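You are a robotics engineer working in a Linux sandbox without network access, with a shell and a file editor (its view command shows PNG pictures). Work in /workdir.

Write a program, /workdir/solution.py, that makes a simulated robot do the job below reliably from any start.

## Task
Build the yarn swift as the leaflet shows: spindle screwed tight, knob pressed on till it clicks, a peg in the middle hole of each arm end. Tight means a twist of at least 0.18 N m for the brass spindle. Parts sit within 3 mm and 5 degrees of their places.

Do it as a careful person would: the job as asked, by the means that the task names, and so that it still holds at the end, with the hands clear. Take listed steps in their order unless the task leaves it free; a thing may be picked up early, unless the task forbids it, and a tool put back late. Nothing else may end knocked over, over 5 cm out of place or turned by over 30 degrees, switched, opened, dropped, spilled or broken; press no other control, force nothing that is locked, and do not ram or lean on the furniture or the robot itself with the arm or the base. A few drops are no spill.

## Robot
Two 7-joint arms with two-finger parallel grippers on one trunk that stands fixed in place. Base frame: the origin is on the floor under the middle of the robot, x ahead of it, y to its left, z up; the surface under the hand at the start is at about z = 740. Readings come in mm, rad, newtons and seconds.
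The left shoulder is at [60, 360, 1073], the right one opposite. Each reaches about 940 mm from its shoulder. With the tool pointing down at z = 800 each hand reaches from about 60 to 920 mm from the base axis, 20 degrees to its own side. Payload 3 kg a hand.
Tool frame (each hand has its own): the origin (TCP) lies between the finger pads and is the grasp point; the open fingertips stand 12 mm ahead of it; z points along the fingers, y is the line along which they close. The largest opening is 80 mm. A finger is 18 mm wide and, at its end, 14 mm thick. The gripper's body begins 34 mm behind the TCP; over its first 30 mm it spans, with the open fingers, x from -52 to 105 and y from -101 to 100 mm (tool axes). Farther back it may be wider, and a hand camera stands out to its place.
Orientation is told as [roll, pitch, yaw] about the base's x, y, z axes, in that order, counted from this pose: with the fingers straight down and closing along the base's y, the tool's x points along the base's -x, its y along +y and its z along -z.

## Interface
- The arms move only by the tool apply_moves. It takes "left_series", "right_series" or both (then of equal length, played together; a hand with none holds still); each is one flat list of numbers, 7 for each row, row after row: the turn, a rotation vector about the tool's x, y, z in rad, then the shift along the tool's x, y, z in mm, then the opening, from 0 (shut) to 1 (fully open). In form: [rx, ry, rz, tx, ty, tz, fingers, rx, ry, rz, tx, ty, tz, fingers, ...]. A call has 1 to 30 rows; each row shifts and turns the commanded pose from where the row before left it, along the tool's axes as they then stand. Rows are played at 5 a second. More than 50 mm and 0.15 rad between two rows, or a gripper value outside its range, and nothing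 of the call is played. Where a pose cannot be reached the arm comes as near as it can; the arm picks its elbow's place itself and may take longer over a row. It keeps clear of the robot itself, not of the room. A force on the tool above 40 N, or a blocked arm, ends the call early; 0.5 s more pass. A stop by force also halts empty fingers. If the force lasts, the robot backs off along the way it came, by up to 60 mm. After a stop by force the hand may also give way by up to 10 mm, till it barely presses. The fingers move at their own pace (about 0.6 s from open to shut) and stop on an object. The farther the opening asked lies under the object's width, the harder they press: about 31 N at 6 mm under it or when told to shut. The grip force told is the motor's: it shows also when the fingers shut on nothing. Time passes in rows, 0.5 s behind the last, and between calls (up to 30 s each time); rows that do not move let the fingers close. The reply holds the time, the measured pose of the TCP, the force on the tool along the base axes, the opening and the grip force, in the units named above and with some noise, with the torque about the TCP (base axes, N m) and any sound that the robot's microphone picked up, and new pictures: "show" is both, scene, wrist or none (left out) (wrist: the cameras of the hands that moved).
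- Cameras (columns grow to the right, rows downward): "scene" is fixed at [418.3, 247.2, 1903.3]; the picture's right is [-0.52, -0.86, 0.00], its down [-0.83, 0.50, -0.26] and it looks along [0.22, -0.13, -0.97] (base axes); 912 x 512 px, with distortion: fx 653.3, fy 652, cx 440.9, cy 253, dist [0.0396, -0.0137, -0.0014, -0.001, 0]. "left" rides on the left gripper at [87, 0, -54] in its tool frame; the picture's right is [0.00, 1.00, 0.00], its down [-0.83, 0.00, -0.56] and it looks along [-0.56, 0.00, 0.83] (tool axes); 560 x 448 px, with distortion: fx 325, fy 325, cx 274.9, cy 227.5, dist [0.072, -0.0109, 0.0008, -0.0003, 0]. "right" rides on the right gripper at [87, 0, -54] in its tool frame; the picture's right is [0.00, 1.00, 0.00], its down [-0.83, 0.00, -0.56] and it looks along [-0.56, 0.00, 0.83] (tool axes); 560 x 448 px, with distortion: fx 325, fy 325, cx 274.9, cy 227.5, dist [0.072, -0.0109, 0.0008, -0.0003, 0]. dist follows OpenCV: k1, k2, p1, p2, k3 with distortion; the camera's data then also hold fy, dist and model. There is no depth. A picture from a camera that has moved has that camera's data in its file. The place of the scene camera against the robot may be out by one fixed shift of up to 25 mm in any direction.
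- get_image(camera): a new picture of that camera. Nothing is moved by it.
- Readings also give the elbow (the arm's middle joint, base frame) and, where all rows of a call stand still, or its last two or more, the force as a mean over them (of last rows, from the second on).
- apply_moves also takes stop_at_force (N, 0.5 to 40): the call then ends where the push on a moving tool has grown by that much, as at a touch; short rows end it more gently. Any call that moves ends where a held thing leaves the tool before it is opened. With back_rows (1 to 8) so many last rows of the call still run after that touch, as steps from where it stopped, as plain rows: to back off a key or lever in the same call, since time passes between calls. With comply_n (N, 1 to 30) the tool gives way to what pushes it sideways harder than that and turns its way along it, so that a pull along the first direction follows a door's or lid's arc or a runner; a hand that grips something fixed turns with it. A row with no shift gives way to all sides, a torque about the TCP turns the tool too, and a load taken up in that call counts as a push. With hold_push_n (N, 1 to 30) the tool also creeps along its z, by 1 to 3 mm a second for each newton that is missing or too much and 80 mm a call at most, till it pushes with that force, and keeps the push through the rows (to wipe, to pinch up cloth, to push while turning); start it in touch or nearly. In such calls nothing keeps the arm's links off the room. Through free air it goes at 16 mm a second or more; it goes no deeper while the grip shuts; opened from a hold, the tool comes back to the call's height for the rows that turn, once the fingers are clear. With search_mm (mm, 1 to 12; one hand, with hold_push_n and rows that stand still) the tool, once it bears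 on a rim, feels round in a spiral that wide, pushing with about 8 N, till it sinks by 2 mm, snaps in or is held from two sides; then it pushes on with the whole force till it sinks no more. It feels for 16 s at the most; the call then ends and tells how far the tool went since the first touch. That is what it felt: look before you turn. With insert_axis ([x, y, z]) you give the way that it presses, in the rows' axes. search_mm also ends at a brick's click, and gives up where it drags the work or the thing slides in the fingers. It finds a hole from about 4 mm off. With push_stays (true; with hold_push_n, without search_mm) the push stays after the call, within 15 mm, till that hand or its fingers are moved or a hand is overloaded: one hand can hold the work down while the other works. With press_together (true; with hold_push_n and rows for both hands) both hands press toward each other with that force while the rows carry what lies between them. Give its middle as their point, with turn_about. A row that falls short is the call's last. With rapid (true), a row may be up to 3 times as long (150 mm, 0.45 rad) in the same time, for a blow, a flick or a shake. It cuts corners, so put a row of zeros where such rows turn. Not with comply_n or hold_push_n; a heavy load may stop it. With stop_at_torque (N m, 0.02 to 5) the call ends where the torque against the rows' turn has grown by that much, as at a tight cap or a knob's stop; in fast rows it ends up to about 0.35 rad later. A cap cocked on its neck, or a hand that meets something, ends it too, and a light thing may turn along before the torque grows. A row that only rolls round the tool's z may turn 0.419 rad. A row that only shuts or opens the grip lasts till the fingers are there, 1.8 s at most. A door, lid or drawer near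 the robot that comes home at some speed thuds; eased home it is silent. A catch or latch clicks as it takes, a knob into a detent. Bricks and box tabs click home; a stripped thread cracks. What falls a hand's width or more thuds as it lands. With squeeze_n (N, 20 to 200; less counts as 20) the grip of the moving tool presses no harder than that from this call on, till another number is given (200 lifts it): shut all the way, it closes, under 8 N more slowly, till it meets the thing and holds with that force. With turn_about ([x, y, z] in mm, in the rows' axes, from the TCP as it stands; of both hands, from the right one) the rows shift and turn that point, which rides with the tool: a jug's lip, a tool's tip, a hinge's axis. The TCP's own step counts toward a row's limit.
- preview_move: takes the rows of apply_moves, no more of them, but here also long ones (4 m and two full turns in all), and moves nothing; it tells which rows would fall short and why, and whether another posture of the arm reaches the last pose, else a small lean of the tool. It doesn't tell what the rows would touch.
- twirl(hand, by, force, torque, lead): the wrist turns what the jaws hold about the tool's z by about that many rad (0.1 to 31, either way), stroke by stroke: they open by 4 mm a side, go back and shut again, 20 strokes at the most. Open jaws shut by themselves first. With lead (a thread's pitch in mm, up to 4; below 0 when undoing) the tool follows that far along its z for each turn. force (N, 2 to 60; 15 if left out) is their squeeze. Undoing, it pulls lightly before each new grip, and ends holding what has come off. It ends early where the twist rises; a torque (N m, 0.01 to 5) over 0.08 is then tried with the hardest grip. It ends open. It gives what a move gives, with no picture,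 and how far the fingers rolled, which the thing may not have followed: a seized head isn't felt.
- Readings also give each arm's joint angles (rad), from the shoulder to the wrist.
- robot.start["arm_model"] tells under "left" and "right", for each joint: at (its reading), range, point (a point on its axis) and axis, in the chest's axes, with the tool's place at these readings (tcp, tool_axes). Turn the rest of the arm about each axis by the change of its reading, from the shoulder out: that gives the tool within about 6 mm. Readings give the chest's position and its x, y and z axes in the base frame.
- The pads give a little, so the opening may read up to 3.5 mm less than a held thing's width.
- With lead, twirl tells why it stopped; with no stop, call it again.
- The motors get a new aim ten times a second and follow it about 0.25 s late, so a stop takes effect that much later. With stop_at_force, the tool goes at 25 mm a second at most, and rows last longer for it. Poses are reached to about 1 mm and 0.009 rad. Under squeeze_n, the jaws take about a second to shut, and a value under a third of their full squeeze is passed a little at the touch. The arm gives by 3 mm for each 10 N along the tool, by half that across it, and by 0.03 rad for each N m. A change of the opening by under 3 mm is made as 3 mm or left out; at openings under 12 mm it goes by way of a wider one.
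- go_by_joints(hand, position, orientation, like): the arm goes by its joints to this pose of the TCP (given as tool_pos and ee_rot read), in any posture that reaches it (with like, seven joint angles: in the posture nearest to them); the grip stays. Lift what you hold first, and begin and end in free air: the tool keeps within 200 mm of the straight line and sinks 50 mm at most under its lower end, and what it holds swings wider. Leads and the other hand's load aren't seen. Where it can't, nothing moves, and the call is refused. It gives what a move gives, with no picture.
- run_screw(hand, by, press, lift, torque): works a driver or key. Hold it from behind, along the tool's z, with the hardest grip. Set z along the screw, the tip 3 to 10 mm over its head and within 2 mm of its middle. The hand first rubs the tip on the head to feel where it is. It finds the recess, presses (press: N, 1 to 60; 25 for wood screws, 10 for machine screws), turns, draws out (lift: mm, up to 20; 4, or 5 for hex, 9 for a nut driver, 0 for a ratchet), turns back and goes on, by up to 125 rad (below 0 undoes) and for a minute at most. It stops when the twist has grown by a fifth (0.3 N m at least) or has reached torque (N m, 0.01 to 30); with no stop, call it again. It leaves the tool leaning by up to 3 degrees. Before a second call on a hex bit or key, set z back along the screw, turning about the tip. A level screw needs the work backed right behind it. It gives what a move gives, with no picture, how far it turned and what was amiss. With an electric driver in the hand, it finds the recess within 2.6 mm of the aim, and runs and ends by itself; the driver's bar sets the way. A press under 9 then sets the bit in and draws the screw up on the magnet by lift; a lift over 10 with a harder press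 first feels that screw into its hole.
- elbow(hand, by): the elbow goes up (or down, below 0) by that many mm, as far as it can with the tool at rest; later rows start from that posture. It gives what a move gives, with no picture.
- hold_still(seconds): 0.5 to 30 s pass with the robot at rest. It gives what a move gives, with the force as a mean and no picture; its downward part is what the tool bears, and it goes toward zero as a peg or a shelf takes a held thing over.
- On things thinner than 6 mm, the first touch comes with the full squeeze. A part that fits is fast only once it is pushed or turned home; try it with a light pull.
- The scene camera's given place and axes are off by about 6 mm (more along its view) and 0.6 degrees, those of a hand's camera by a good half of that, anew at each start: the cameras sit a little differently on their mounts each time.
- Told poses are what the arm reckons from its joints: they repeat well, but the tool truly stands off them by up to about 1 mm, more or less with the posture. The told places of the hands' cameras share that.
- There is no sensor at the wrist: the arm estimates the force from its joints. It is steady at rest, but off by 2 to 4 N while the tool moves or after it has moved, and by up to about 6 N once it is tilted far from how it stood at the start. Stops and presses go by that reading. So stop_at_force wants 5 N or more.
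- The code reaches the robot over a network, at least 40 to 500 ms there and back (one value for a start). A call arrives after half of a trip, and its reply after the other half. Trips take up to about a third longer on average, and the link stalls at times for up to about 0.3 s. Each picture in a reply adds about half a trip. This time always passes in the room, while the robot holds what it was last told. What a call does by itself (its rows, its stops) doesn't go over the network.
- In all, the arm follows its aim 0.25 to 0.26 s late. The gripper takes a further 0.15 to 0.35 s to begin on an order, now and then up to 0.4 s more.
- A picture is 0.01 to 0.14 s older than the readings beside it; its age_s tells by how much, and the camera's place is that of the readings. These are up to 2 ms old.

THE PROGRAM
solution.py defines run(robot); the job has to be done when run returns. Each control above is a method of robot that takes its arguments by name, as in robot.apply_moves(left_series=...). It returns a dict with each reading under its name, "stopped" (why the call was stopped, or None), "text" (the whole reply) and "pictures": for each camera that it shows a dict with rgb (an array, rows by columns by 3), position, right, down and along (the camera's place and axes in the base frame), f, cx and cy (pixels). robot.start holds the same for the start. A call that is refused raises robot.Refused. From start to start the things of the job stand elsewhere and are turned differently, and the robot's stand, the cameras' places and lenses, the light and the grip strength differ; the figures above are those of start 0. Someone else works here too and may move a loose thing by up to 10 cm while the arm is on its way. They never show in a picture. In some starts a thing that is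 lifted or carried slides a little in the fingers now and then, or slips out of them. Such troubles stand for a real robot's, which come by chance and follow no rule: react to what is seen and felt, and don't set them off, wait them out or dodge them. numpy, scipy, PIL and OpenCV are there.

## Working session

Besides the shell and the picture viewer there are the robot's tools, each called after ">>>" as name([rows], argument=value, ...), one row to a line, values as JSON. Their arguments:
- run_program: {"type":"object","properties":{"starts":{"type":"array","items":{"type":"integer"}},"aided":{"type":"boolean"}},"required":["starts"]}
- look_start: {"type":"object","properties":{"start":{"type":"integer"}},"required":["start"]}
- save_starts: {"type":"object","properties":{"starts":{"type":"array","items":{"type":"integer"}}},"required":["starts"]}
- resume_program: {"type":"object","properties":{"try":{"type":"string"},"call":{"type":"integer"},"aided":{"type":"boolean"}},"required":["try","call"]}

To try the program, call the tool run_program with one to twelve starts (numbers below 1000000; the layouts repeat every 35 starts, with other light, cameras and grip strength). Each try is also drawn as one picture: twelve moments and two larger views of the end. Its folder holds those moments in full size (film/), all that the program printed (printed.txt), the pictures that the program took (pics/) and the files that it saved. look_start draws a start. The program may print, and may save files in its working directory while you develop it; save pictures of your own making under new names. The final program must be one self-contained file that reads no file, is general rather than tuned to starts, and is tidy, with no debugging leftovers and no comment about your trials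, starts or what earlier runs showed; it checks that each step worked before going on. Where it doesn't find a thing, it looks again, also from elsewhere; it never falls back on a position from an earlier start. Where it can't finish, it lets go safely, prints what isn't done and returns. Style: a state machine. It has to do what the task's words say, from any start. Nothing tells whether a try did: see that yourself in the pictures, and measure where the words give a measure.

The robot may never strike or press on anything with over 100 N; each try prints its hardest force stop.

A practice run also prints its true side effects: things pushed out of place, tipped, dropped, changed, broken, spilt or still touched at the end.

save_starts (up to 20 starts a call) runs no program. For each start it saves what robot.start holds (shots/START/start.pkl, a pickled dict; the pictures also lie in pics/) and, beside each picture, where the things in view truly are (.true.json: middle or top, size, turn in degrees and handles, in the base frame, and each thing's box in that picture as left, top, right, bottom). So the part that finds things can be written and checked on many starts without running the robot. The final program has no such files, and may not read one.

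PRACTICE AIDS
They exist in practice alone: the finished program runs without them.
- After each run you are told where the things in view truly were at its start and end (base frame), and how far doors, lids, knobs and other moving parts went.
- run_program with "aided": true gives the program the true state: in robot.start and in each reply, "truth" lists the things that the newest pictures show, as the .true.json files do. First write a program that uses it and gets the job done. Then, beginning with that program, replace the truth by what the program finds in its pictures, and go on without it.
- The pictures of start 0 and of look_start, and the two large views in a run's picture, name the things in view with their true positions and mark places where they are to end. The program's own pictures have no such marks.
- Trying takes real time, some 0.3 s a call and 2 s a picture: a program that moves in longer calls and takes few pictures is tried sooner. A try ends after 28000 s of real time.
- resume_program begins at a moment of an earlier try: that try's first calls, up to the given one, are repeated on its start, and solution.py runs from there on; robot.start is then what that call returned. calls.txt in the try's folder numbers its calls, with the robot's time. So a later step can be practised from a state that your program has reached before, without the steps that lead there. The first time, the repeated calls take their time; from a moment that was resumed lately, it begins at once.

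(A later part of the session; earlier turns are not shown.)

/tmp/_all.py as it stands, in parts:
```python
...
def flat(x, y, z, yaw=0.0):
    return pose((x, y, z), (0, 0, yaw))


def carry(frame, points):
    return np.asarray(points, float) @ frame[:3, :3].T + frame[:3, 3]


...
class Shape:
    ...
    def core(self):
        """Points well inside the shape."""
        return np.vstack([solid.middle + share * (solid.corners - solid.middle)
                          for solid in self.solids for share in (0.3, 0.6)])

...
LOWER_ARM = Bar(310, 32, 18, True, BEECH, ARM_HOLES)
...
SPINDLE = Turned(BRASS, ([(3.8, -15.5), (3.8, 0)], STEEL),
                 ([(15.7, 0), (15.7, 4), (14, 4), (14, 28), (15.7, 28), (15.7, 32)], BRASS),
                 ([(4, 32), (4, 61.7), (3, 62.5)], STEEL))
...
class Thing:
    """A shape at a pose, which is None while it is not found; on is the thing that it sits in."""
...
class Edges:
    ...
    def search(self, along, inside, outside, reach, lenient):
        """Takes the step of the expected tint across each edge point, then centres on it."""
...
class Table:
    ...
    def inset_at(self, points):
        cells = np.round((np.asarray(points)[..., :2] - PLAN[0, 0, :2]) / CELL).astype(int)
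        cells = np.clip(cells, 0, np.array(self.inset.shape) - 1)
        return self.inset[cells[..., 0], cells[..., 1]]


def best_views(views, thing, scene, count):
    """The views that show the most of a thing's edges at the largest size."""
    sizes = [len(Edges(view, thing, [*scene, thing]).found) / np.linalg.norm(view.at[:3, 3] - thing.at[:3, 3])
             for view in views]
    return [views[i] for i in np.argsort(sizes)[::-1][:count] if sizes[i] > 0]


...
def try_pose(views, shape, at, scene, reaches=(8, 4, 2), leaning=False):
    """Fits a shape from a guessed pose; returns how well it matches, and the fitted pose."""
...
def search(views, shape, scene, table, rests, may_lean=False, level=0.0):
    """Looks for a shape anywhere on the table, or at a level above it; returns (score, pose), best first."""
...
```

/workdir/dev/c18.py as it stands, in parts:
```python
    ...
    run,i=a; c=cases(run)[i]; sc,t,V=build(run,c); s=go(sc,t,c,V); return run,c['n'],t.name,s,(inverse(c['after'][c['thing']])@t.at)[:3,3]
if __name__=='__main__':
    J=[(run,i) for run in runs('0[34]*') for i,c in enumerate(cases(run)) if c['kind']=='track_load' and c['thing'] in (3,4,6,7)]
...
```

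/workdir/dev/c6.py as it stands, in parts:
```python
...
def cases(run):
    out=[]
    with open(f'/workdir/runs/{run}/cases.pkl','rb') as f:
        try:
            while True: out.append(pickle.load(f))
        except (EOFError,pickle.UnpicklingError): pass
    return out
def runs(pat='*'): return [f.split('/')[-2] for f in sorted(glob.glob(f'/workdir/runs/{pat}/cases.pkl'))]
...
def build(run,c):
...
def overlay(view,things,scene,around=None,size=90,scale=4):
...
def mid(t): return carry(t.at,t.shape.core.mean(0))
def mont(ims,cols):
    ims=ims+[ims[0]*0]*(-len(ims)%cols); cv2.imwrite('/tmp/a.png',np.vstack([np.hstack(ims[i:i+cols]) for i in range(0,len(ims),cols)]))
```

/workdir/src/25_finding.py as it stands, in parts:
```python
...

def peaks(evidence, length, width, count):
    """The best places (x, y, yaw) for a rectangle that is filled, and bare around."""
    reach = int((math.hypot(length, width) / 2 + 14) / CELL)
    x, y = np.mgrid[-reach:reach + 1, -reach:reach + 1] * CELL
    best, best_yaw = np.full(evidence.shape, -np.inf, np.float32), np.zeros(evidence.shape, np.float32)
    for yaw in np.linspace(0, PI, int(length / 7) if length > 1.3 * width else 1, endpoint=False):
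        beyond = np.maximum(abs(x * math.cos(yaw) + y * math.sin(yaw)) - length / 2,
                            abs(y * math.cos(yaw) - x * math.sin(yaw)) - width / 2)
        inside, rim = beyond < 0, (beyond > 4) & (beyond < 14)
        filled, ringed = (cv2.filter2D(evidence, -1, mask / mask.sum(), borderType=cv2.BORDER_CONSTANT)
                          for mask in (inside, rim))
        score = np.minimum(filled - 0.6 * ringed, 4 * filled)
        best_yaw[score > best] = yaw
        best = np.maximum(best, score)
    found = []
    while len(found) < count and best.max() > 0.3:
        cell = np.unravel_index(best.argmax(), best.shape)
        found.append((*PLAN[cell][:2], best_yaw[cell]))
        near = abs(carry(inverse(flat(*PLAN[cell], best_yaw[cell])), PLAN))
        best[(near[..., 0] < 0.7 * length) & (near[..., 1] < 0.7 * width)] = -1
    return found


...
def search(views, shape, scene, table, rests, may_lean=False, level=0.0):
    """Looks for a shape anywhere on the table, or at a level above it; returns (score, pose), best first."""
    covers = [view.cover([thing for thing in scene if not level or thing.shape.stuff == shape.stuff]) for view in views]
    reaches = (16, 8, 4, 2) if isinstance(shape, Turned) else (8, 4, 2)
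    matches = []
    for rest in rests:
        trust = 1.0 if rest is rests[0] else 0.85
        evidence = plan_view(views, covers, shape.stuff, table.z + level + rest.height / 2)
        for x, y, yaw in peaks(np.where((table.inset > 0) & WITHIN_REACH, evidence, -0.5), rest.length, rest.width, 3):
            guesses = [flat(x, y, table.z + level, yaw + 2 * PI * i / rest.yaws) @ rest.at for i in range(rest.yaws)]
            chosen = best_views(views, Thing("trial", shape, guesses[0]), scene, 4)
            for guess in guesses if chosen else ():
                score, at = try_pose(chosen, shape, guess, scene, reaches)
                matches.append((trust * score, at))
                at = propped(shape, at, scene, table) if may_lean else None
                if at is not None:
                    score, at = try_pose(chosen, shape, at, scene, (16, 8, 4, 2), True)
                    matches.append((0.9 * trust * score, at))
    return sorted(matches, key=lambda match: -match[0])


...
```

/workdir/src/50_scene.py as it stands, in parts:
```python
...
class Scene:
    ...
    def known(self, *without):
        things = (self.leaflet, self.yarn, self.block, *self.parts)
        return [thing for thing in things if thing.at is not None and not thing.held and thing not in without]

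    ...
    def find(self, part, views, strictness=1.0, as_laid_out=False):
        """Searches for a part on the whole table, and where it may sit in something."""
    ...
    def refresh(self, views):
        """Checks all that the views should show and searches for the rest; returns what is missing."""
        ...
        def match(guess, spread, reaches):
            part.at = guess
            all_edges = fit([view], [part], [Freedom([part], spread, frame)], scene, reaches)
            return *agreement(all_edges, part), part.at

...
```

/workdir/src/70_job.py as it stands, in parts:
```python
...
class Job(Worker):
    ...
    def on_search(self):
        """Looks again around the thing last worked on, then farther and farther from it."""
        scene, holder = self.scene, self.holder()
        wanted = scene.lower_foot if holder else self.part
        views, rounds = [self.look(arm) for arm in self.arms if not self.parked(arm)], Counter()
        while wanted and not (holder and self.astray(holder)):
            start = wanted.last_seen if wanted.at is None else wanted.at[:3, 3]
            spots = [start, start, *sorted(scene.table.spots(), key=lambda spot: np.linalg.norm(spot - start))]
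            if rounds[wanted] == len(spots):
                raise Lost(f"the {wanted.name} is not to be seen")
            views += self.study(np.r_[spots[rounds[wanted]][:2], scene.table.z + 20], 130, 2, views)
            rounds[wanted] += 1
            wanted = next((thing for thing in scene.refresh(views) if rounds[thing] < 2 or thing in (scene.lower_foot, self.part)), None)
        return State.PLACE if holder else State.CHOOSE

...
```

```bash
cd /workdir/dev; ./ctx 046_start263 'no hand gets' 1 24 16 150; echo; ./ctx 046_start263 'fingers missed' 1 16 3 150
```

```text
#82 mv1 l t181 [633.3 75.5 754.9] F [ 1.4 0.8 -0.1] w 39.8 q [ 0.63 0.78 -0.18]
#83 mv6 l {sf25} t183 [633.8 75.2 780.3] F [ 0.1 1.6 -1.5] w 39.8 q [ 0.64 0.72 -0.18]
#84 mv2 l t184 [634. 74.5 813.4] F [1.6 2. 0.4] w 39.8 q [ 0.67 0.66 -0.22]
 load upper foot 0.89 d(tool) [ 0.45 1.35 -0.08] [ 0. -0.02 -0.29]
== on_place upper foot
 plan upper foot l(34,14|w40 l0 g10 c0) > l(34,14|w40 l0 g6 c1)
#86 mv8 l t187 [642.6 -85.9 789.2] F [ 0.9 0.6 -1.6] w 39.8 q [ 0.69 0.94 -0.04]
 load upper foot 0.87 d(tool) [-0.13 0.29 -0.21] [0. 0.01 0.13]
 track lower foot True 0.95/93 sup 0.97 vague 0.06 d [0.03 0.04 0. ] [ 0. 0. -0.15]
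#88 mv3 l t188 [ 613.8 -114.2 789.7] F [ 2. 0.6 -1. ] w 39.8 q [ 0.73 0.93 -0.03]
#89 mv3 l {sf12} t190 [ 613.3 -113.9 778.6] F [ 1. 0.8 -0.5] w 39.8 q [ 0.74 0.95 -0.04]
 load upper foot 0.9 d(tool) [0.08 0.14 0.36] [ 0.01 -0.02 -0.18]
#91 mv2 l t191 [ 613.5 -114.1 778.5] F [ 1.3 0.5 -0.8] w 39.8 q [ 0.73 0.95 -0.03]
#92 mv14 l {sf8} t194 [ 613.9 -114.7 754.8] F [0.7 0.1 1.3] w 39.8 q [ 0.74 1. -0.03] stopped in row 14: FORCE
 LOWER upper foot in 1 [ 0.6 -0. -0. ]
#93 mv1 l t196 [ 613.9 -114.7 754.7] F [1. 0. 1.2] w 52.0 q [ 0.74 1. -0.03]
#94 mv7 l {sf15} t198 [ 613. -114.5 785. ] F [ 1.1 -0.5 -1.7] w 52.0 q [ 0.74 0.94 -0.03]
#95 mv2 l t199 [ 614. -115.1 824.5] F [-0.1 -0.3 1.1] w 80.0 q [ 0.73 0.87 -0.03]
 track upper foot True 0.94/80 sup 0.97 vague 0.11 d [ 0.05 -0.12 0. ] [0. 0. 0.2]
 track lower foot True 0.94/81 sup 0.88 vague 0.2 d [0.01 0.03 0. ] [0. 0. 0.]
== on_choose upper foot
== on_pick spindle
 plan None
== on_drag spindle
!! no hand gets at the spindle
== on_recover spindle
== on_search spindle
#98 mv19 l t204 [ 722.5 479.7 1053.8] F [ 1.7 -0.7 0.5] w 80.0 q [ 0.26 0.45 -0.54]
#100 mv6 l t206 [ 797.8 459.1 1051.8] F [ 1. -0.2 0.3] w 80.0 q [ 0.2 0.76 -0.55]
 track upper foot True 0.94/80 sup 0.97 vague 0.11 d [ 0.14 -0.33 0. ] [0. 0. 0.]
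 track spindle False 0.16/251 sup 0.16 vague 0.19 d [0. 0. 0.] [ 0. 0. -0.]
 track upper arm True 0.96/239 sup 0.96 vague 0.21 d [ 0.42 -0.23 0. ] [ 0. 0. -0.05]
 find spindle None
#102 mv6 l t210 [ 722.4 480.4 1051.1] F [ 0.9 -0.6 0. ] w 80.0 q [ 0.28 0.45 -0.56]
#104 mv6 l t212 [ 797.8 459.7 1051. ] F [1.5 0. 0.1] w 80.0 q [ 0.21 0.76 -0.57]
 track upper foot True 0.94/80 sup 0.97 vague 0.11 d [ 0. -0.01 0. ] [0. 0. 0.]
 track upper arm True 0.97/385 sup 0.96 vague 0.17 d [-0. 0. 0.] [ 0. 0. -0.]
 find spindle None
#106 mv6 l t217 [844.3 443.9 994. ] F [ 3. -0.5 0.5] w 80.0 q [ 0.08 1.02 -0.43]
#108 mv6 l t219 [ 770.5 465.6 1052.6] F [ 0.7 1. -0.2] w 80.0 q [ 0.15 0.61 -0.42]
 track upper foot True 0.94/80 sup 0.97 vague 0.11 d [ 0. -0. 0.] [ 0. 0. -0.]

#268 mv2 l t557 [738.4 155.7 825. ] F [ 1.2 -0.1 -1. ] w 80.0 q [0.25 0.8 0.05]
!! the lower arm could not be brought to its place as it was held
== on_recover lower arm
== on_search lower arm
#270 mv13 l t561 [718.8 176.1 958.3] F [ 1.7 -0.4 -0.3] w 80.0 q [0.1 0.64 0.06]
#272 mv12 l t564 [630.9 155.3 945.3] F [ 1.7 -1.1 -0.4] w 80.0 q [0.25 0.32 0.1 ]
 track upper arm True 0.98/271 sup 0.98 vague 0.13 d [-0.17 0.02 0. ] [ 0. 0. -0.05]
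 find lower arm [646. 155. 740. 0. 0. 0.] None 0.98/700
== on_choose lower arm
== on_pick lower arm
 plan lower arm l(30,14|w32 l0 g10 c0) > l(30,14|w32 l0 g10 c0)
#274 mv5 l t570 [675.3 156.8 823.7] F [-0.3 -1.4 0.3] w 80.0 q [0.25 0.64 0.08]
 track lower arm True 0.98/204 sup 0.98 vague 0.1 d [-0.29 0.13 0. ] [ 0. 0. -0.1]
#276 mv4 l t572 [675.4 155.3 823.6] F [ 0.6 -1.1 -0.4] w 52.0 q [0.26 0.64 0.07]
#277 mv14 l {sf10} t575 [675.4 155.4 755.1] F [ 0.7 -0.8 1.8] w 52.0 q [0.26 0.78 0.06]
#278 mv1 l t577 [674.9 155.5 755.3] F [ 0.5 -0.5 0.6] w 0.0 q [0.26 0.78 0.06]
!! the fingers missed the lower arm
== on_recover lower arm
#279 mv1 l t578 [674.9 155.5 755.3] F [ 0.4 -0.6 0.6] w 10.0 q [0.26 0.78 0.06]
#280 mv7 l {sf15} t580 [675.3 156. 786.1] F [-0.2 -0.5 -1.8] w 10.0 q [0.26 0.72 0.06]
```

```bash
cd /workdir/dev; grep -n 'find spindle\|pin ' ../runs/046_start263/log.txt | head -20 | cut -c1-120; cat > t1.py <<'E'
from c6 import *
run='046_start264'
C=[c for c in cases(run) if c['kind']=='find' and c['thing']==6 and c['n']>225]
c=C[1]; sc,t,V=build(run,c)
print(len(V))
true=flat(552,252,741,0)
ims=[]
for v in V:
    tr=Thing('t',LOWER_ARM,true); ims.append(cv2.resize(overlay(v,[tr],sc.known()+[tr],scale=2),None,fx=.35,fy=.35,interpolation=cv2.INTER_AREA))
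mont(ims,3)
for sub in (V,V[1:],V[:1],V[1:3],V[3:]):
    t.at=None; scene=sc.known()
    print([(round(s,2),a[:3,3].round()) for s,a in search(sub,LOWER_ARM,scene,sc.table,LOWER_ARM.rests,True)[:3]])
E
OMP_NUM_THREADS=1 python3 t1.py
```

```text
53:   pin None
54:   pin None
55:   find spindle [798. 610. 756. -32.  86.  32.] None 0.74/38
56:   pin None
57:   pin None
58:   find spindle [798. 610. 756. -32.  86.  32.] None 0.74/38
217:   find spindle None
226:   find spindle None
235:   find spindle None
245:   find spindle None
256:   find spindle None
266:   find spindle None
270:   find spindle None
280:   find spindle None
284:   find spindle None
294:   find spindle None
305:   find spindle None
315:   find spindle None
319:   find spindle None
329:   find spindle None
5
[(np.float64(0.38), array([568., 252., 759.])), (np.float64(0.25), array([568., 252., 741.])), (np.float64(0.16), array([555., 249., 757.]))]
[(np.float64(0.9), array([552., 252., 741.])), (np.float64(0.47), array([552., 252., 759.])), (np.float64(0.21), array([553., 250., 757.]))]
[(np.float64(0.25), array([565., 252., 741.])), (np.float64(0.21), array([519., 252., 759.])), (np.float64(0.2), array([556., 269., 757.]))]
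[(np.float64(0.92), array([552., 252., 741.])), (np.float64(0.5), array([552., 252., 759.])), (np.float64(0.21), array([551., 237., 757.]))]
[(np.float64(0.86), array([552., 252., 741.])), (np.float64(0.45), array([552., 252., 759.])), (np.float64(0.23), array([553., 267., 757.]))]
```

View /tmp/a.png

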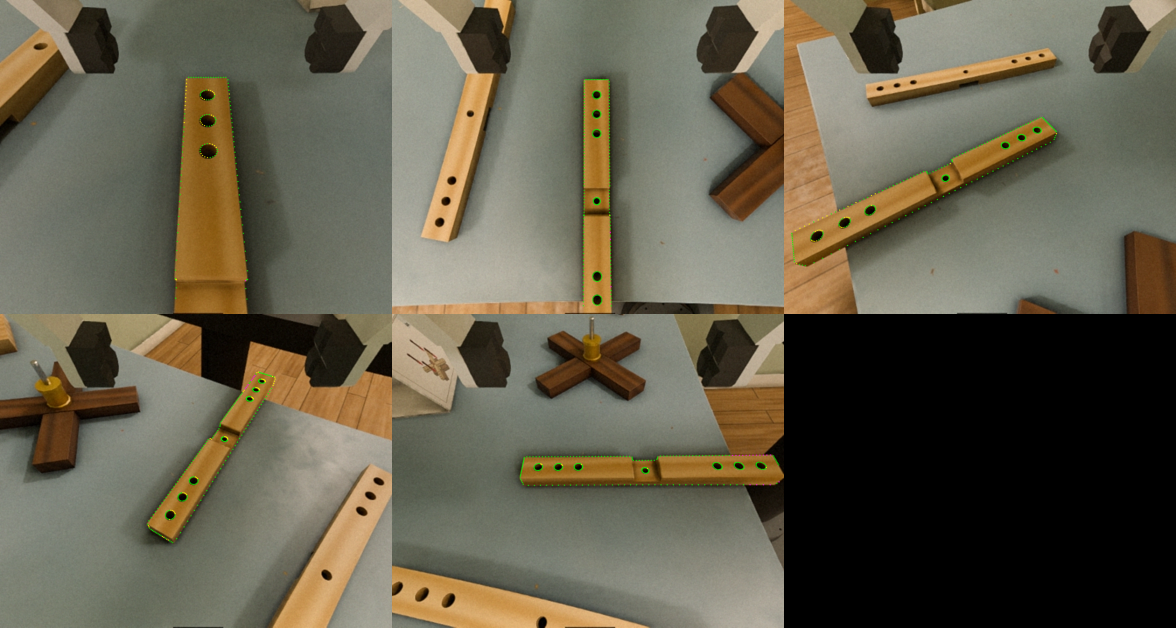

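```bash
cd /workdir/dev; grep -n 'find spindle \[' ../runs/046_start263/log.txt | cut -c1-120; cat > t1.py <<'E'
from c6 import *
run='046_start263'
C=[c for c in cases(run) if c['kind']=='find' and c['thing']==5]
true=[c['after'][5] for c in C if c['after'][5] is not None and c['n']>60][0]
c=C[0]; sc,t,V=build(run,c); print(len(V),true[:3,3],sc.table.left,sc.table.right, sc.block.at[:3,3], sc.table.inset_at(c['after'][5][:3,3]))
t.at=None; scene=sc.known()
print([(round(s,2),a[:3,3].round()) for s,a in search(V,SPINDLE,scene,sc.table,SPINDLE.rests)[:12]])
ims=[]
for at in (c['after'][5],true):
    tr=Thing('t',SPINDLE,at); B=best_views(V,tr,scene,4); print(try_pose(B,SPINDLE,at,scene)[0],len(B))
    ims+=[overlay(v,[tr],scene+[tr],mid(tr),45,3) for v in B]; ims+=[ims[0]*0]*(4-len(B))
mont(ims,4)
E
OMP_NUM_THREADS=1 python3 t1.py
```

```text
55:   find spindle [798. 610. 756. -32.  86.  32.] None 0.74/38
58:   find spindle [798. 610. 756. -32.  86.  32.] None 0.74/38
345:   find spindle [ 837. -336.  756.  113.   26. -113.] None 0.68/196
395:   find spindle [592. -91. 765.   0.   0. -44.] upper foot 0.77/98
12 [ 836.84 -335.99  755.52] 597.0 -693.0 [ 611.62 -376.11  739.82] 0.0
[(np.float64(0.74), array([798., 610., 756.])), (np.float64(0.72), array([ 837., -336.,  756.])), (np.float64(0.71), array([ 837., -336.,  756.])), (np.float64(0.64), array([ 809., -350.,  756.])), (np.float64(0.6), array([822., 631., 756.])), (np.float64(0.6), array([ 809., -350.,  756.])), (np.float64(0.57), array([805., 612., 756.])), (np.float64(0.51), array([ 808., -350.,  756.])), (np.float64(0.45), array([ 838., -337.,  756.])), (np.float64(0.31), array([801., 606., 756.])), (np.float64(0.26), array([ 835., -341.,  756.])), (np.float64(0.22), array([776., 615., 756.]))]
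0.7317073170731707 1
0.7204724409448819 4
```

View /tmp/a.png

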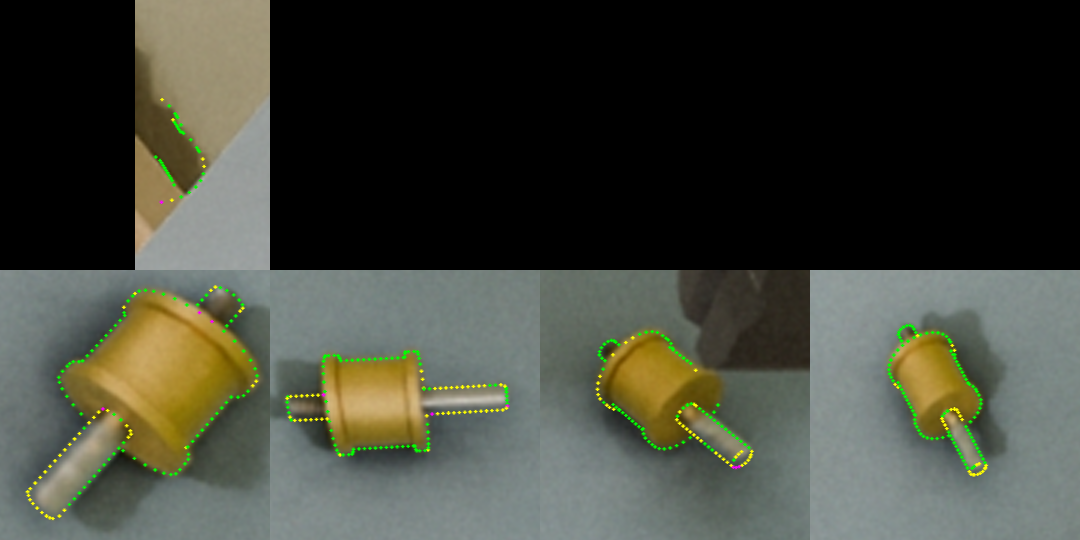

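```bash
cd /workdir/dev; python3 - <<'E'
from ed import *
sub('25_finding.py','''        trust = 1.0 if rest is rests[0] else 0.85
        evidence''','''        evidence''')
sub('25_finding.py','''scene, 4)
            for guess in guesses if chosen else ():''','''scene, 4)
            trust = (1.0 if rest is rests[0] else 0.85) * (1.0 if len(chosen) > 1 else 0.8)
            for guess in guesses if chosen else ():''')
sub('25_finding.py','''    return sorted(matches, key=lambda match: -match[0])''','''    return sorted((match for match in matches if table.inset_at(match[1][:3, 3]) > 0), key=lambda match: -match[0])''')
sub('70_job.py','''            wanted = next((thing for thing in scene.refresh(views) if rounds[thing] < 2 or thing in (scene.lower_foot, self.part)), None)
''','''            missing = scene.refresh(views[-6:])
            wanted = next((thing for thing in missing if rounds[thing] < 2 or thing in (scene.lower_foot, self.part)), None)
''')
E
cat c9.py | head -50; grep -n "search(" ../src/*.py
```

```text
# re-runs recorded find calls
from c6 import *
import time
for run in sys.argv[1:]:
    for c in [c for c in cases(run) if c['kind']=='find' and not c['k'] and not c['a'] and len(c['views'])>1][:4]:
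        sc,t,V=build(run,c); t0=time.time(); sc.find(t,V); a=c['after'][c['thing']]
        print(run,c['n'],t.name,len(V),None if a is None else a[:3,3].round(),'>',None if t.at is None else (t.at[:3,3].round(),round(np.degrees(tilt_of(t.at)),1),t.on and t.on.name),'%.0fs'%(time.time()-t0),flush=True)
../src/20_vision.py:186:            self.search(along[keep], inside[keep], outside[keep], reach, lenient)
../src/20_vision.py:188:    def search(self, along, inside, outside, reach, lenient):
../src/25_finding.py:125:def search(views, shape, scene, table, rests, may_lean=False, level=0.0):
../src/40_arm.py:31:        self.clicks += bool(re.search("heard:.*(snap|click)", reply["text"]))
../src/50_scene.py:55:        for score, at in search(views, BLOCK, scene, self.table, BLOCK.rests):
../src/50_scene.py:82:        matches = [(score, at, None) for score, at in search(views, part.shape, scene, self.table, rests, not as_laid_out)]
../src/50_scene.py:101:            for score, at in search(views, shape, scene, self.table, shape.rests, level=level)[:3]:
../src/50_scene.py:117:        matches = search(views, top.shape, self.known(*self.group(root)), self.table, [rest], level=max(was[2, 3] - self.table.z, 0))
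../src/70_job.py:320:    def on_search(self):
```

```bash
cd /workdir/dev; cat > c19.py <<'E'
from c6 import *
from multiprocessing import Pool
def one(a):
    run,i=a; c=cases(run)[i]; sc,t,V=build(run,c); sc.find(t,V,*c['a'],**c['k']); a=c['after'][c['thing']]
    same=t.at is not None and np.linalg.norm(mid(t)-carry(a,t.shape.core.mean(0)))<2
    if not same: print(run,c['n'],t.name,len(V),a[:3,3].round(),'>',None if t.at is None else t.at[:3,3].round(),flush=True)
    return same
if __name__=='__main__':
    J=[(run,i) for run in runs('0[34]*') for i,c in enumerate(cases(run)) if c['kind']=='find' and not c['k'] and not c['a'] and c['after'][c['thing']] is not None and len(c['views'])>1]
    print(len(J),flush=True); R=Pool(2).map(one,J,chunksize=2); print(sum(R),len(R))
E
OMP_NUM_THREADS=1 timeout 500 python3 c19.py
```

```text
101
039_start187 266 peg 7 [668. -45. 764.] > [657. 153. 810.]
039_start187 266 peg 7 [ 622. -232.  749.] > [657. 153. 810.]
041_start236 95 spindle 7 [ 899. -180.  756.] > [ 923. -182.  756.]
98 101
```

```bash
cd /workdir/dev; mkdir -p /tmp/old; cp plain_043.py /tmp/old/00.py; cat > t1.py <<'E'
from c19 import *
for run,n in (('039_start187',266),('041_start236',95)):
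    for i,c in enumerate(cases(run)):
        if c['kind']=='find' and c['n']==n and c['after'][c['thing']] is not None: one((run,i))
E
SRC=/tmp/old OMP_NUM_THREADS=1 python3 t1.py; cd ..; ./mk; cp solution.py dev/plain_047.py; python3 -m pyflakes solution.py 2>&1 | head; awk 'length>135' solution.py | wc -l
```

```text
039_start187 266 peg 7 [ 622. -232.  749.] > [657. 153. 810.]
039_start187 266 peg 7 [668. -45. 764.] > [657. 153. 810.]
041_start236 95 spindle 7 [ 899. -180.  756.] > [ 923. -182.  756.]
python3.13: No module named pyflakes
0
```

>>> run_program(starts=[269,270,271,272,273,274,275,276,277,278,279,280])

```text
start 269: the program ran to its end; ended at 587 s after 306 calls; force stops 0; side effects: none; picture: runs/047_start269/film.png
truly, at the start (base frame, mm): 
truly, at the end (base frame, mm): lower foot middle [578.0, 164.0, 750.0], turned 110.0 degrees; upper foot middle [577.0, 164.0, 750.0], turned -160.0 degrees; swift arm middle [578.0, 163.0, 801.0], turned -69.0 degrees; swift arm middle [578.0, 163.0, 801.0], turned -159.0 degrees; yarn peg middle [680.0, 202.0, 844.0], turned -70.0 degrees; yarn peg middle [616.0, 60.0, 844.0], turned -84.0 degrees; yarn peg middle [539.0, 266.0, 844.0], turned -71.0 degrees; yarn peg middle [474.0, 125.0, 844.0], turned -84.0 degrees; brass spindle middle [578.0, 164.0, 783.0], turned -87.0 degrees; top knob middle [578.0, 164.0, 828.0], turned 150.0 degrees; peg block middle [632.0, -74.0, 752.0], turned -93.0 degrees
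The yarn swift is built.

start 270: the program ran to its end; ended at 556 s after 299 calls; force stops 0; side effects: none; picture: runs/047_start270/film.png
truly, at the start (base frame, mm): 
truly, at the end (base frame, mm): lower foot middle [635.0, -30.0, 750.0], turned 25.0 degrees; upper foot middle [635.0, -30.0, 750.0], turned -65.0 degrees; swift arm middle [634.0, -30.0, 801.0], turned 25.0 degrees; swift arm middle [635.0, -30.0, 801.0], turned -65.0 degrees; yarn peg middle [734.0, 17.0, 844.0], turned -55.0 degrees; yarn peg middle [681.0, -130.0, 844.0], turned -79.0 degrees; yarn peg middle [588.0, 70.0, 844.0], turned -126.0 degrees; yarn peg middle [534.0, -77.0, 844.0], turned -65.0 degrees; brass spindle middle [635.0, -30.0, 783.0], turned 78.0 degrees; top knob middle [635.0, -30.0, 828.0], turned -174.0 degrees; peg block middle [642.0, -265.0, 752.0], turned -84.0 degrees
The yarn swift is built.

start 271: the program ran to its end; ended at 607 s after 307 calls; force stops 0; side effects: none; picture: runs/047_start271/film.png
truly, at the start (base frame, mm): 
truly, at the end (base frame, mm): lower foot middle [577.0, 132.0, 750.0], turned -167.0 degrees; upper foot middle [576.0, 133.0, 750.0], turned -77.0 degrees; swift arm middle [577.0, 133.0, 801.0], turned 12.0 degrees; swift arm middle [577.0, 133.0, 801.0], turned -77.0 degrees; yarn peg middle [684.0, 157.0, 844.0], turned -78.0 degrees; yarn peg middle [601.0, 25.0, 844.0], turned -77.0 degrees; yarn peg middle [553.0, 240.0, 844.0], turned -63.0 degrees; yarn peg middle [469.0, 109.0, 844.0], turned -92.0 degrees; top knob middle [577.0, 132.0, 828.0], turned 81.0 degrees; peg block middle [577.0, -99.0, 752.0], turned -97.0 degrees
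The yarn swift is built.

start 272: the program ran to its end; ended at 546 s after 311 calls; force stops 0; side effects: none; picture: runs/047_start272/film.png
truly, at the start (base frame, mm): 
truly, at the end (base frame, mm): lower foot middle [637.0, -1.0, 750.0], turned 19.0 degrees; upper foot middle [636.0, -1.0, 750.0], turned -71.0 degrees; swift arm middle [637.0, -1.0, 801.0], turned 18.0 degrees; swift arm middle [637.0, -1.0, 801.0], turned -72.0 degrees; yarn peg middle [741.0, 34.0, 844.0], turned -41.0 degrees; yarn peg middle [671.0, -105.0, 844.0], turned -84.0 degrees; yarn peg middle [603.0, 104.0, 844.0], turned -27.0 degrees; yarn peg middle [532.0, -35.0, 844.0], turned -57.0 degrees; brass spindle middle [637.0, -1.0, 783.0], turned 87.0 degrees; top knob middle [637.0, -1.0, 828.0], turned -82.0 degrees; peg block middle [716.0, -283.0, 752.0], turned -86.0 degrees
The yarn swift is built.

start 273: the program ran to its end; ended at 570 s after 312 calls; force stops 0; side effects: none; picture: runs/047_start273/film.png
truly, at the start (base frame, mm): 
truly, at the end (base frame, mm): lower foot middle [622.0, -29.0, 750.0], turned 12.0 degrees; upper foot middle [621.0, -30.0, 750.0], turned -78.0 degrees; swift arm middle [622.0, -29.0, 801.0], turned 12.0 degrees; swift arm middle [622.0, -29.0, 801.0], turned -77.0 degrees; yarn peg middle [729.0, -5.0, 844.0], turned -48.0 degrees; yarn peg middle [645.0, -137.0, 844.0], turned -77.0 degrees; yarn peg middle [598.0, 79.0, 844.0], turned -33.0 degrees; yarn peg middle [514.0, -52.0, 844.0], turned -63.0 degrees; brass spindle middle [622.0, -29.0, 783.0], turned -88.0 degrees; top knob middle [622.0, -29.0, 828.0], turned 50.0 degrees; peg block middle [720.0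, -322.0, 752.0], turned -91.0 degrees
The yarn swift is built.

start 274: the program ran to its end; ended at 577 s after 317 calls; force stops 0; side effects: none; picture: runs/047_start274/film.png
truly, at the start (base frame, mm): 
truly, at the end (base frame, mm): lower foot middle [637.0, 44.0, 750.0], turned -167.0 degrees; upper foot middle [636.0, 44.0, 750.0], turned -77.0 degrees; swift arm middle [637.0, 43.0, 801.0], turned 13.0 degrees; swift arm middle [637.0, 43.0, 801.0], turned -77.0 degrees; yarn peg middle [744.0, 69.0, 844.0], turned -62.0 degrees; yarn peg middle [661.0, -64.0, 844.0], turned -77.0 degrees; yarn peg middle [612.0, 150.0, 844.0], turned -32.0 degrees; yarn peg middle [530.0, 18.0, 844.0], turned -46.0 degrees; brass spindle middle [637.0, 44.0, 783.0], turned 129.0 degrees; top knob middle [637.0, 44.0, 828.0], turned 108.0 degrees; peg block middle [654.0, -235.0, 752.0], turned -87.0 degrees
The yarn swift is built.

start 275: the program ran to its end; ended at 559 s after 300 calls; force stops 0; side effects: none; picture: runs/047_start275/film.png
truly, at the start (base frame, mm): 
truly, at the end (base frame, mm): lower foot middle [574.0, 29.0, 750.0], turned 15.0 degrees; upper foot middle [574.0, 29.0, 750.0], turned -73.0 degrees; swift arm middle [574.0, 29.0, 801.0], turned 16.0 degrees; swift arm middle [574.0, 29.0, 801.0], turned -74.0 degrees; yarn peg middle [680.0, 60.0, 844.0], turned -44.0 degrees; yarn peg middle [605.0, -76.0, 844.0], turned -73.0 degrees; yarn peg middle [544.0, 135.0, 844.0], turned -29.0 degrees; yarn peg middle [469.0, -1.0, 844.0], turned 15.0 degrees; brass spindle middle [574.0, 29.0, 783.0], turned 85.0 degrees; top knob middle [574.0, 29.0, 828.0], turned 48.0 degrees
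The yarn swift is built.

start 276: the program ran to its end; ended at 590 s after 313 calls; force stops 0; side effects: none; picture: runs/047_start276/film.png
truly, at the start (base frame, mm): 
truly, at the end (base frame, mm): lower foot middle [529.0, 119.0, 750.0], turned -178.0 degrees; upper foot middle [529.0, 119.0, 750.0], turned -88.0 degrees; swift arm middle [529.0, 119.0, 801.0], turned 3.0 degrees; swift arm middle [529.0, 119.0, 801.0], turned -87.0 degrees; yarn peg middle [639.0, 124.0, 844.0], turned -72.0 degrees; yarn peg middle [534.0, 9.0, 844.0], turned -72.0 degrees; yarn peg middle [524.0, 229.0, 844.0], turned -12.0 degrees; yarn peg middle [419.0, 113.0, 844.0], turned -42.0 degrees; brass spindle middle [529.0, 119.0, 783.0], turned -33.0 degrees; top knob middle [529.0, 119.0, 828.0], turned 118.0 degrees; peg block middle [648.0, -92.0, 752.0], turned -67.0 degrees
The yarn swift is built.

start 277: the program ran to its end; ended at 852 s after 394 calls; force stops 0; side effects: none; picture: runs/047_start277/film.png
truly, at the start (base frame, mm): 
truly, at the end (base frame, mm): lower foot middle [517.0, 90.0, 750.0], turned -120.0 degrees; upper foot middle [517.0, 91.0, 750.0], turned 150.0 degrees; swift arm middle [517.0, 90.0, 801.0], turned -119.0 degrees; swift arm middle [517.0, 90.0, 801.0], turned -29.0 degrees; yarn peg middle [613.0, 38.0, 844.0], turned -41.0 degrees; yarn peg middle [570.0, 187.0, 844.0], turned -75.0 degrees; yarn peg middle [464.0, -6.0, 844.0], turned -119.0 degrees; yarn peg middle [420.0, 143.0, 844.0], turned -56.0 degrees; brass spindle middle [517.0, 90.0, 783.0], turned 95.0 degrees; top knob middle [517.0, 90.0, 828.0], turned -126.0 degrees; peg block middle [746.0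, -168.0, 752.0], turned -109.0 degrees
place: the spindle did not go in
screw: the feet have moved
pick: the lower arm slipped out of the fingers
The yarn swift is built.

start 278: the program ran to its end; ended at 577 s after 314 calls; force stops 0; side effects: none; picture: runs/047_start278/film.png
truly, at the start (base frame, mm): 
truly, at the end (base frame, mm): lower foot middle [622.0, 26.0, 750.0], turned -164.0 degrees; upper foot middle [622.0, 26.0, 750.0], turned -74.0 degrees; swift arm middle [622.0, 26.0, 801.0], turned 16.0 degrees; swift arm middle [622.0, 27.0, 801.0], turned -74.0 degrees; yarn peg middle [728.0, 56.0, 844.0], turned -45.0 degrees; yarn peg middle [652.0, -79.0, 844.0], turned -73.0 degrees; yarn peg middle [592.0, 132.0, 844.0], turned -30.0 degrees; yarn peg middle [516.0, -3.0, 844.0], turned -45.0 degrees; brass spindle middle [622.0, 26.0, 783.0], turned 24.0 degrees; top knob middle [622.0, 26.0, 828.0], turned -84.0 degrees; peg block middle [712.0, -275.0, 752.0], turned -75.0 degrees
The yarn swift is built.

start 279: the program ran to its end; ended at 614 s after 343 calls; force stops 0; side effects: none; picture: runs/047_start279/film.png
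truly, at the start (base frame, mm): 
truly, at the end (base frame, mm): lower foot middle [519.0, 88.0, 750.0], turned -163.0 degrees; upper foot middle [518.0, 89.0, 750.0], turned -73.0 degrees; swift arm middle [519.0, 89.0, 801.0], turned 18.0 degrees; swift arm middle [519.0, 89.0, 801.0], turned -72.0 degrees; yarn peg middle [624.0, 123.0, 844.0], turned -88.0 degrees; yarn peg middle [553.0, -16.0, 844.0], turned -87.0 degrees; yarn peg middle [485.0, 194.0, 844.0], turned -118.0 degrees; yarn peg middle [415.0, 55.0, 844.0], turned -72.0 degrees; top knob middle [519.0, 88.0, 828.0], turned -44.0 degrees; peg block middle [696.0, -149.0, 752.0], turned -105.0 degrees
pick: the knob is not where it was
The yarn swift is built.

start 280: the program ran to its end; ended at 684 s after 365 calls; force stops 0; side effects: none; picture: runs/047_start280/film.png
truly, at the start (base frame, mm): 
truly, at the end (base frame, mm): lower foot middle [531.0, -270.0, 750.0], turned 26.0 degrees; upper foot middle [530.0, -270.0, 750.0], turned 116.0 degrees; swift arm middle [531.0, -270.0, 801.0], turned -153.0 degrees; swift arm middle [531.0, -270.0, 801.0], turned 117.0 degrees; yarn peg middle [629.0, -221.0, 844.0], turned -64.0 degrees; yarn peg middle [580.0, -368.0, 844.0], turned -108.0 degrees; yarn peg middle [482.0, -172.0, 844.0], turned -108.0 degrees; yarn peg middle [432.0, -320.0, 844.0], turned -92.0 degrees; brass spindle middle [531.0, -270.0, 783.0], turned -40.0 degrees; top knob middle [531.0, -270.0, 828.0], turned 58.0 degrees
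The yarn swift is built.
```

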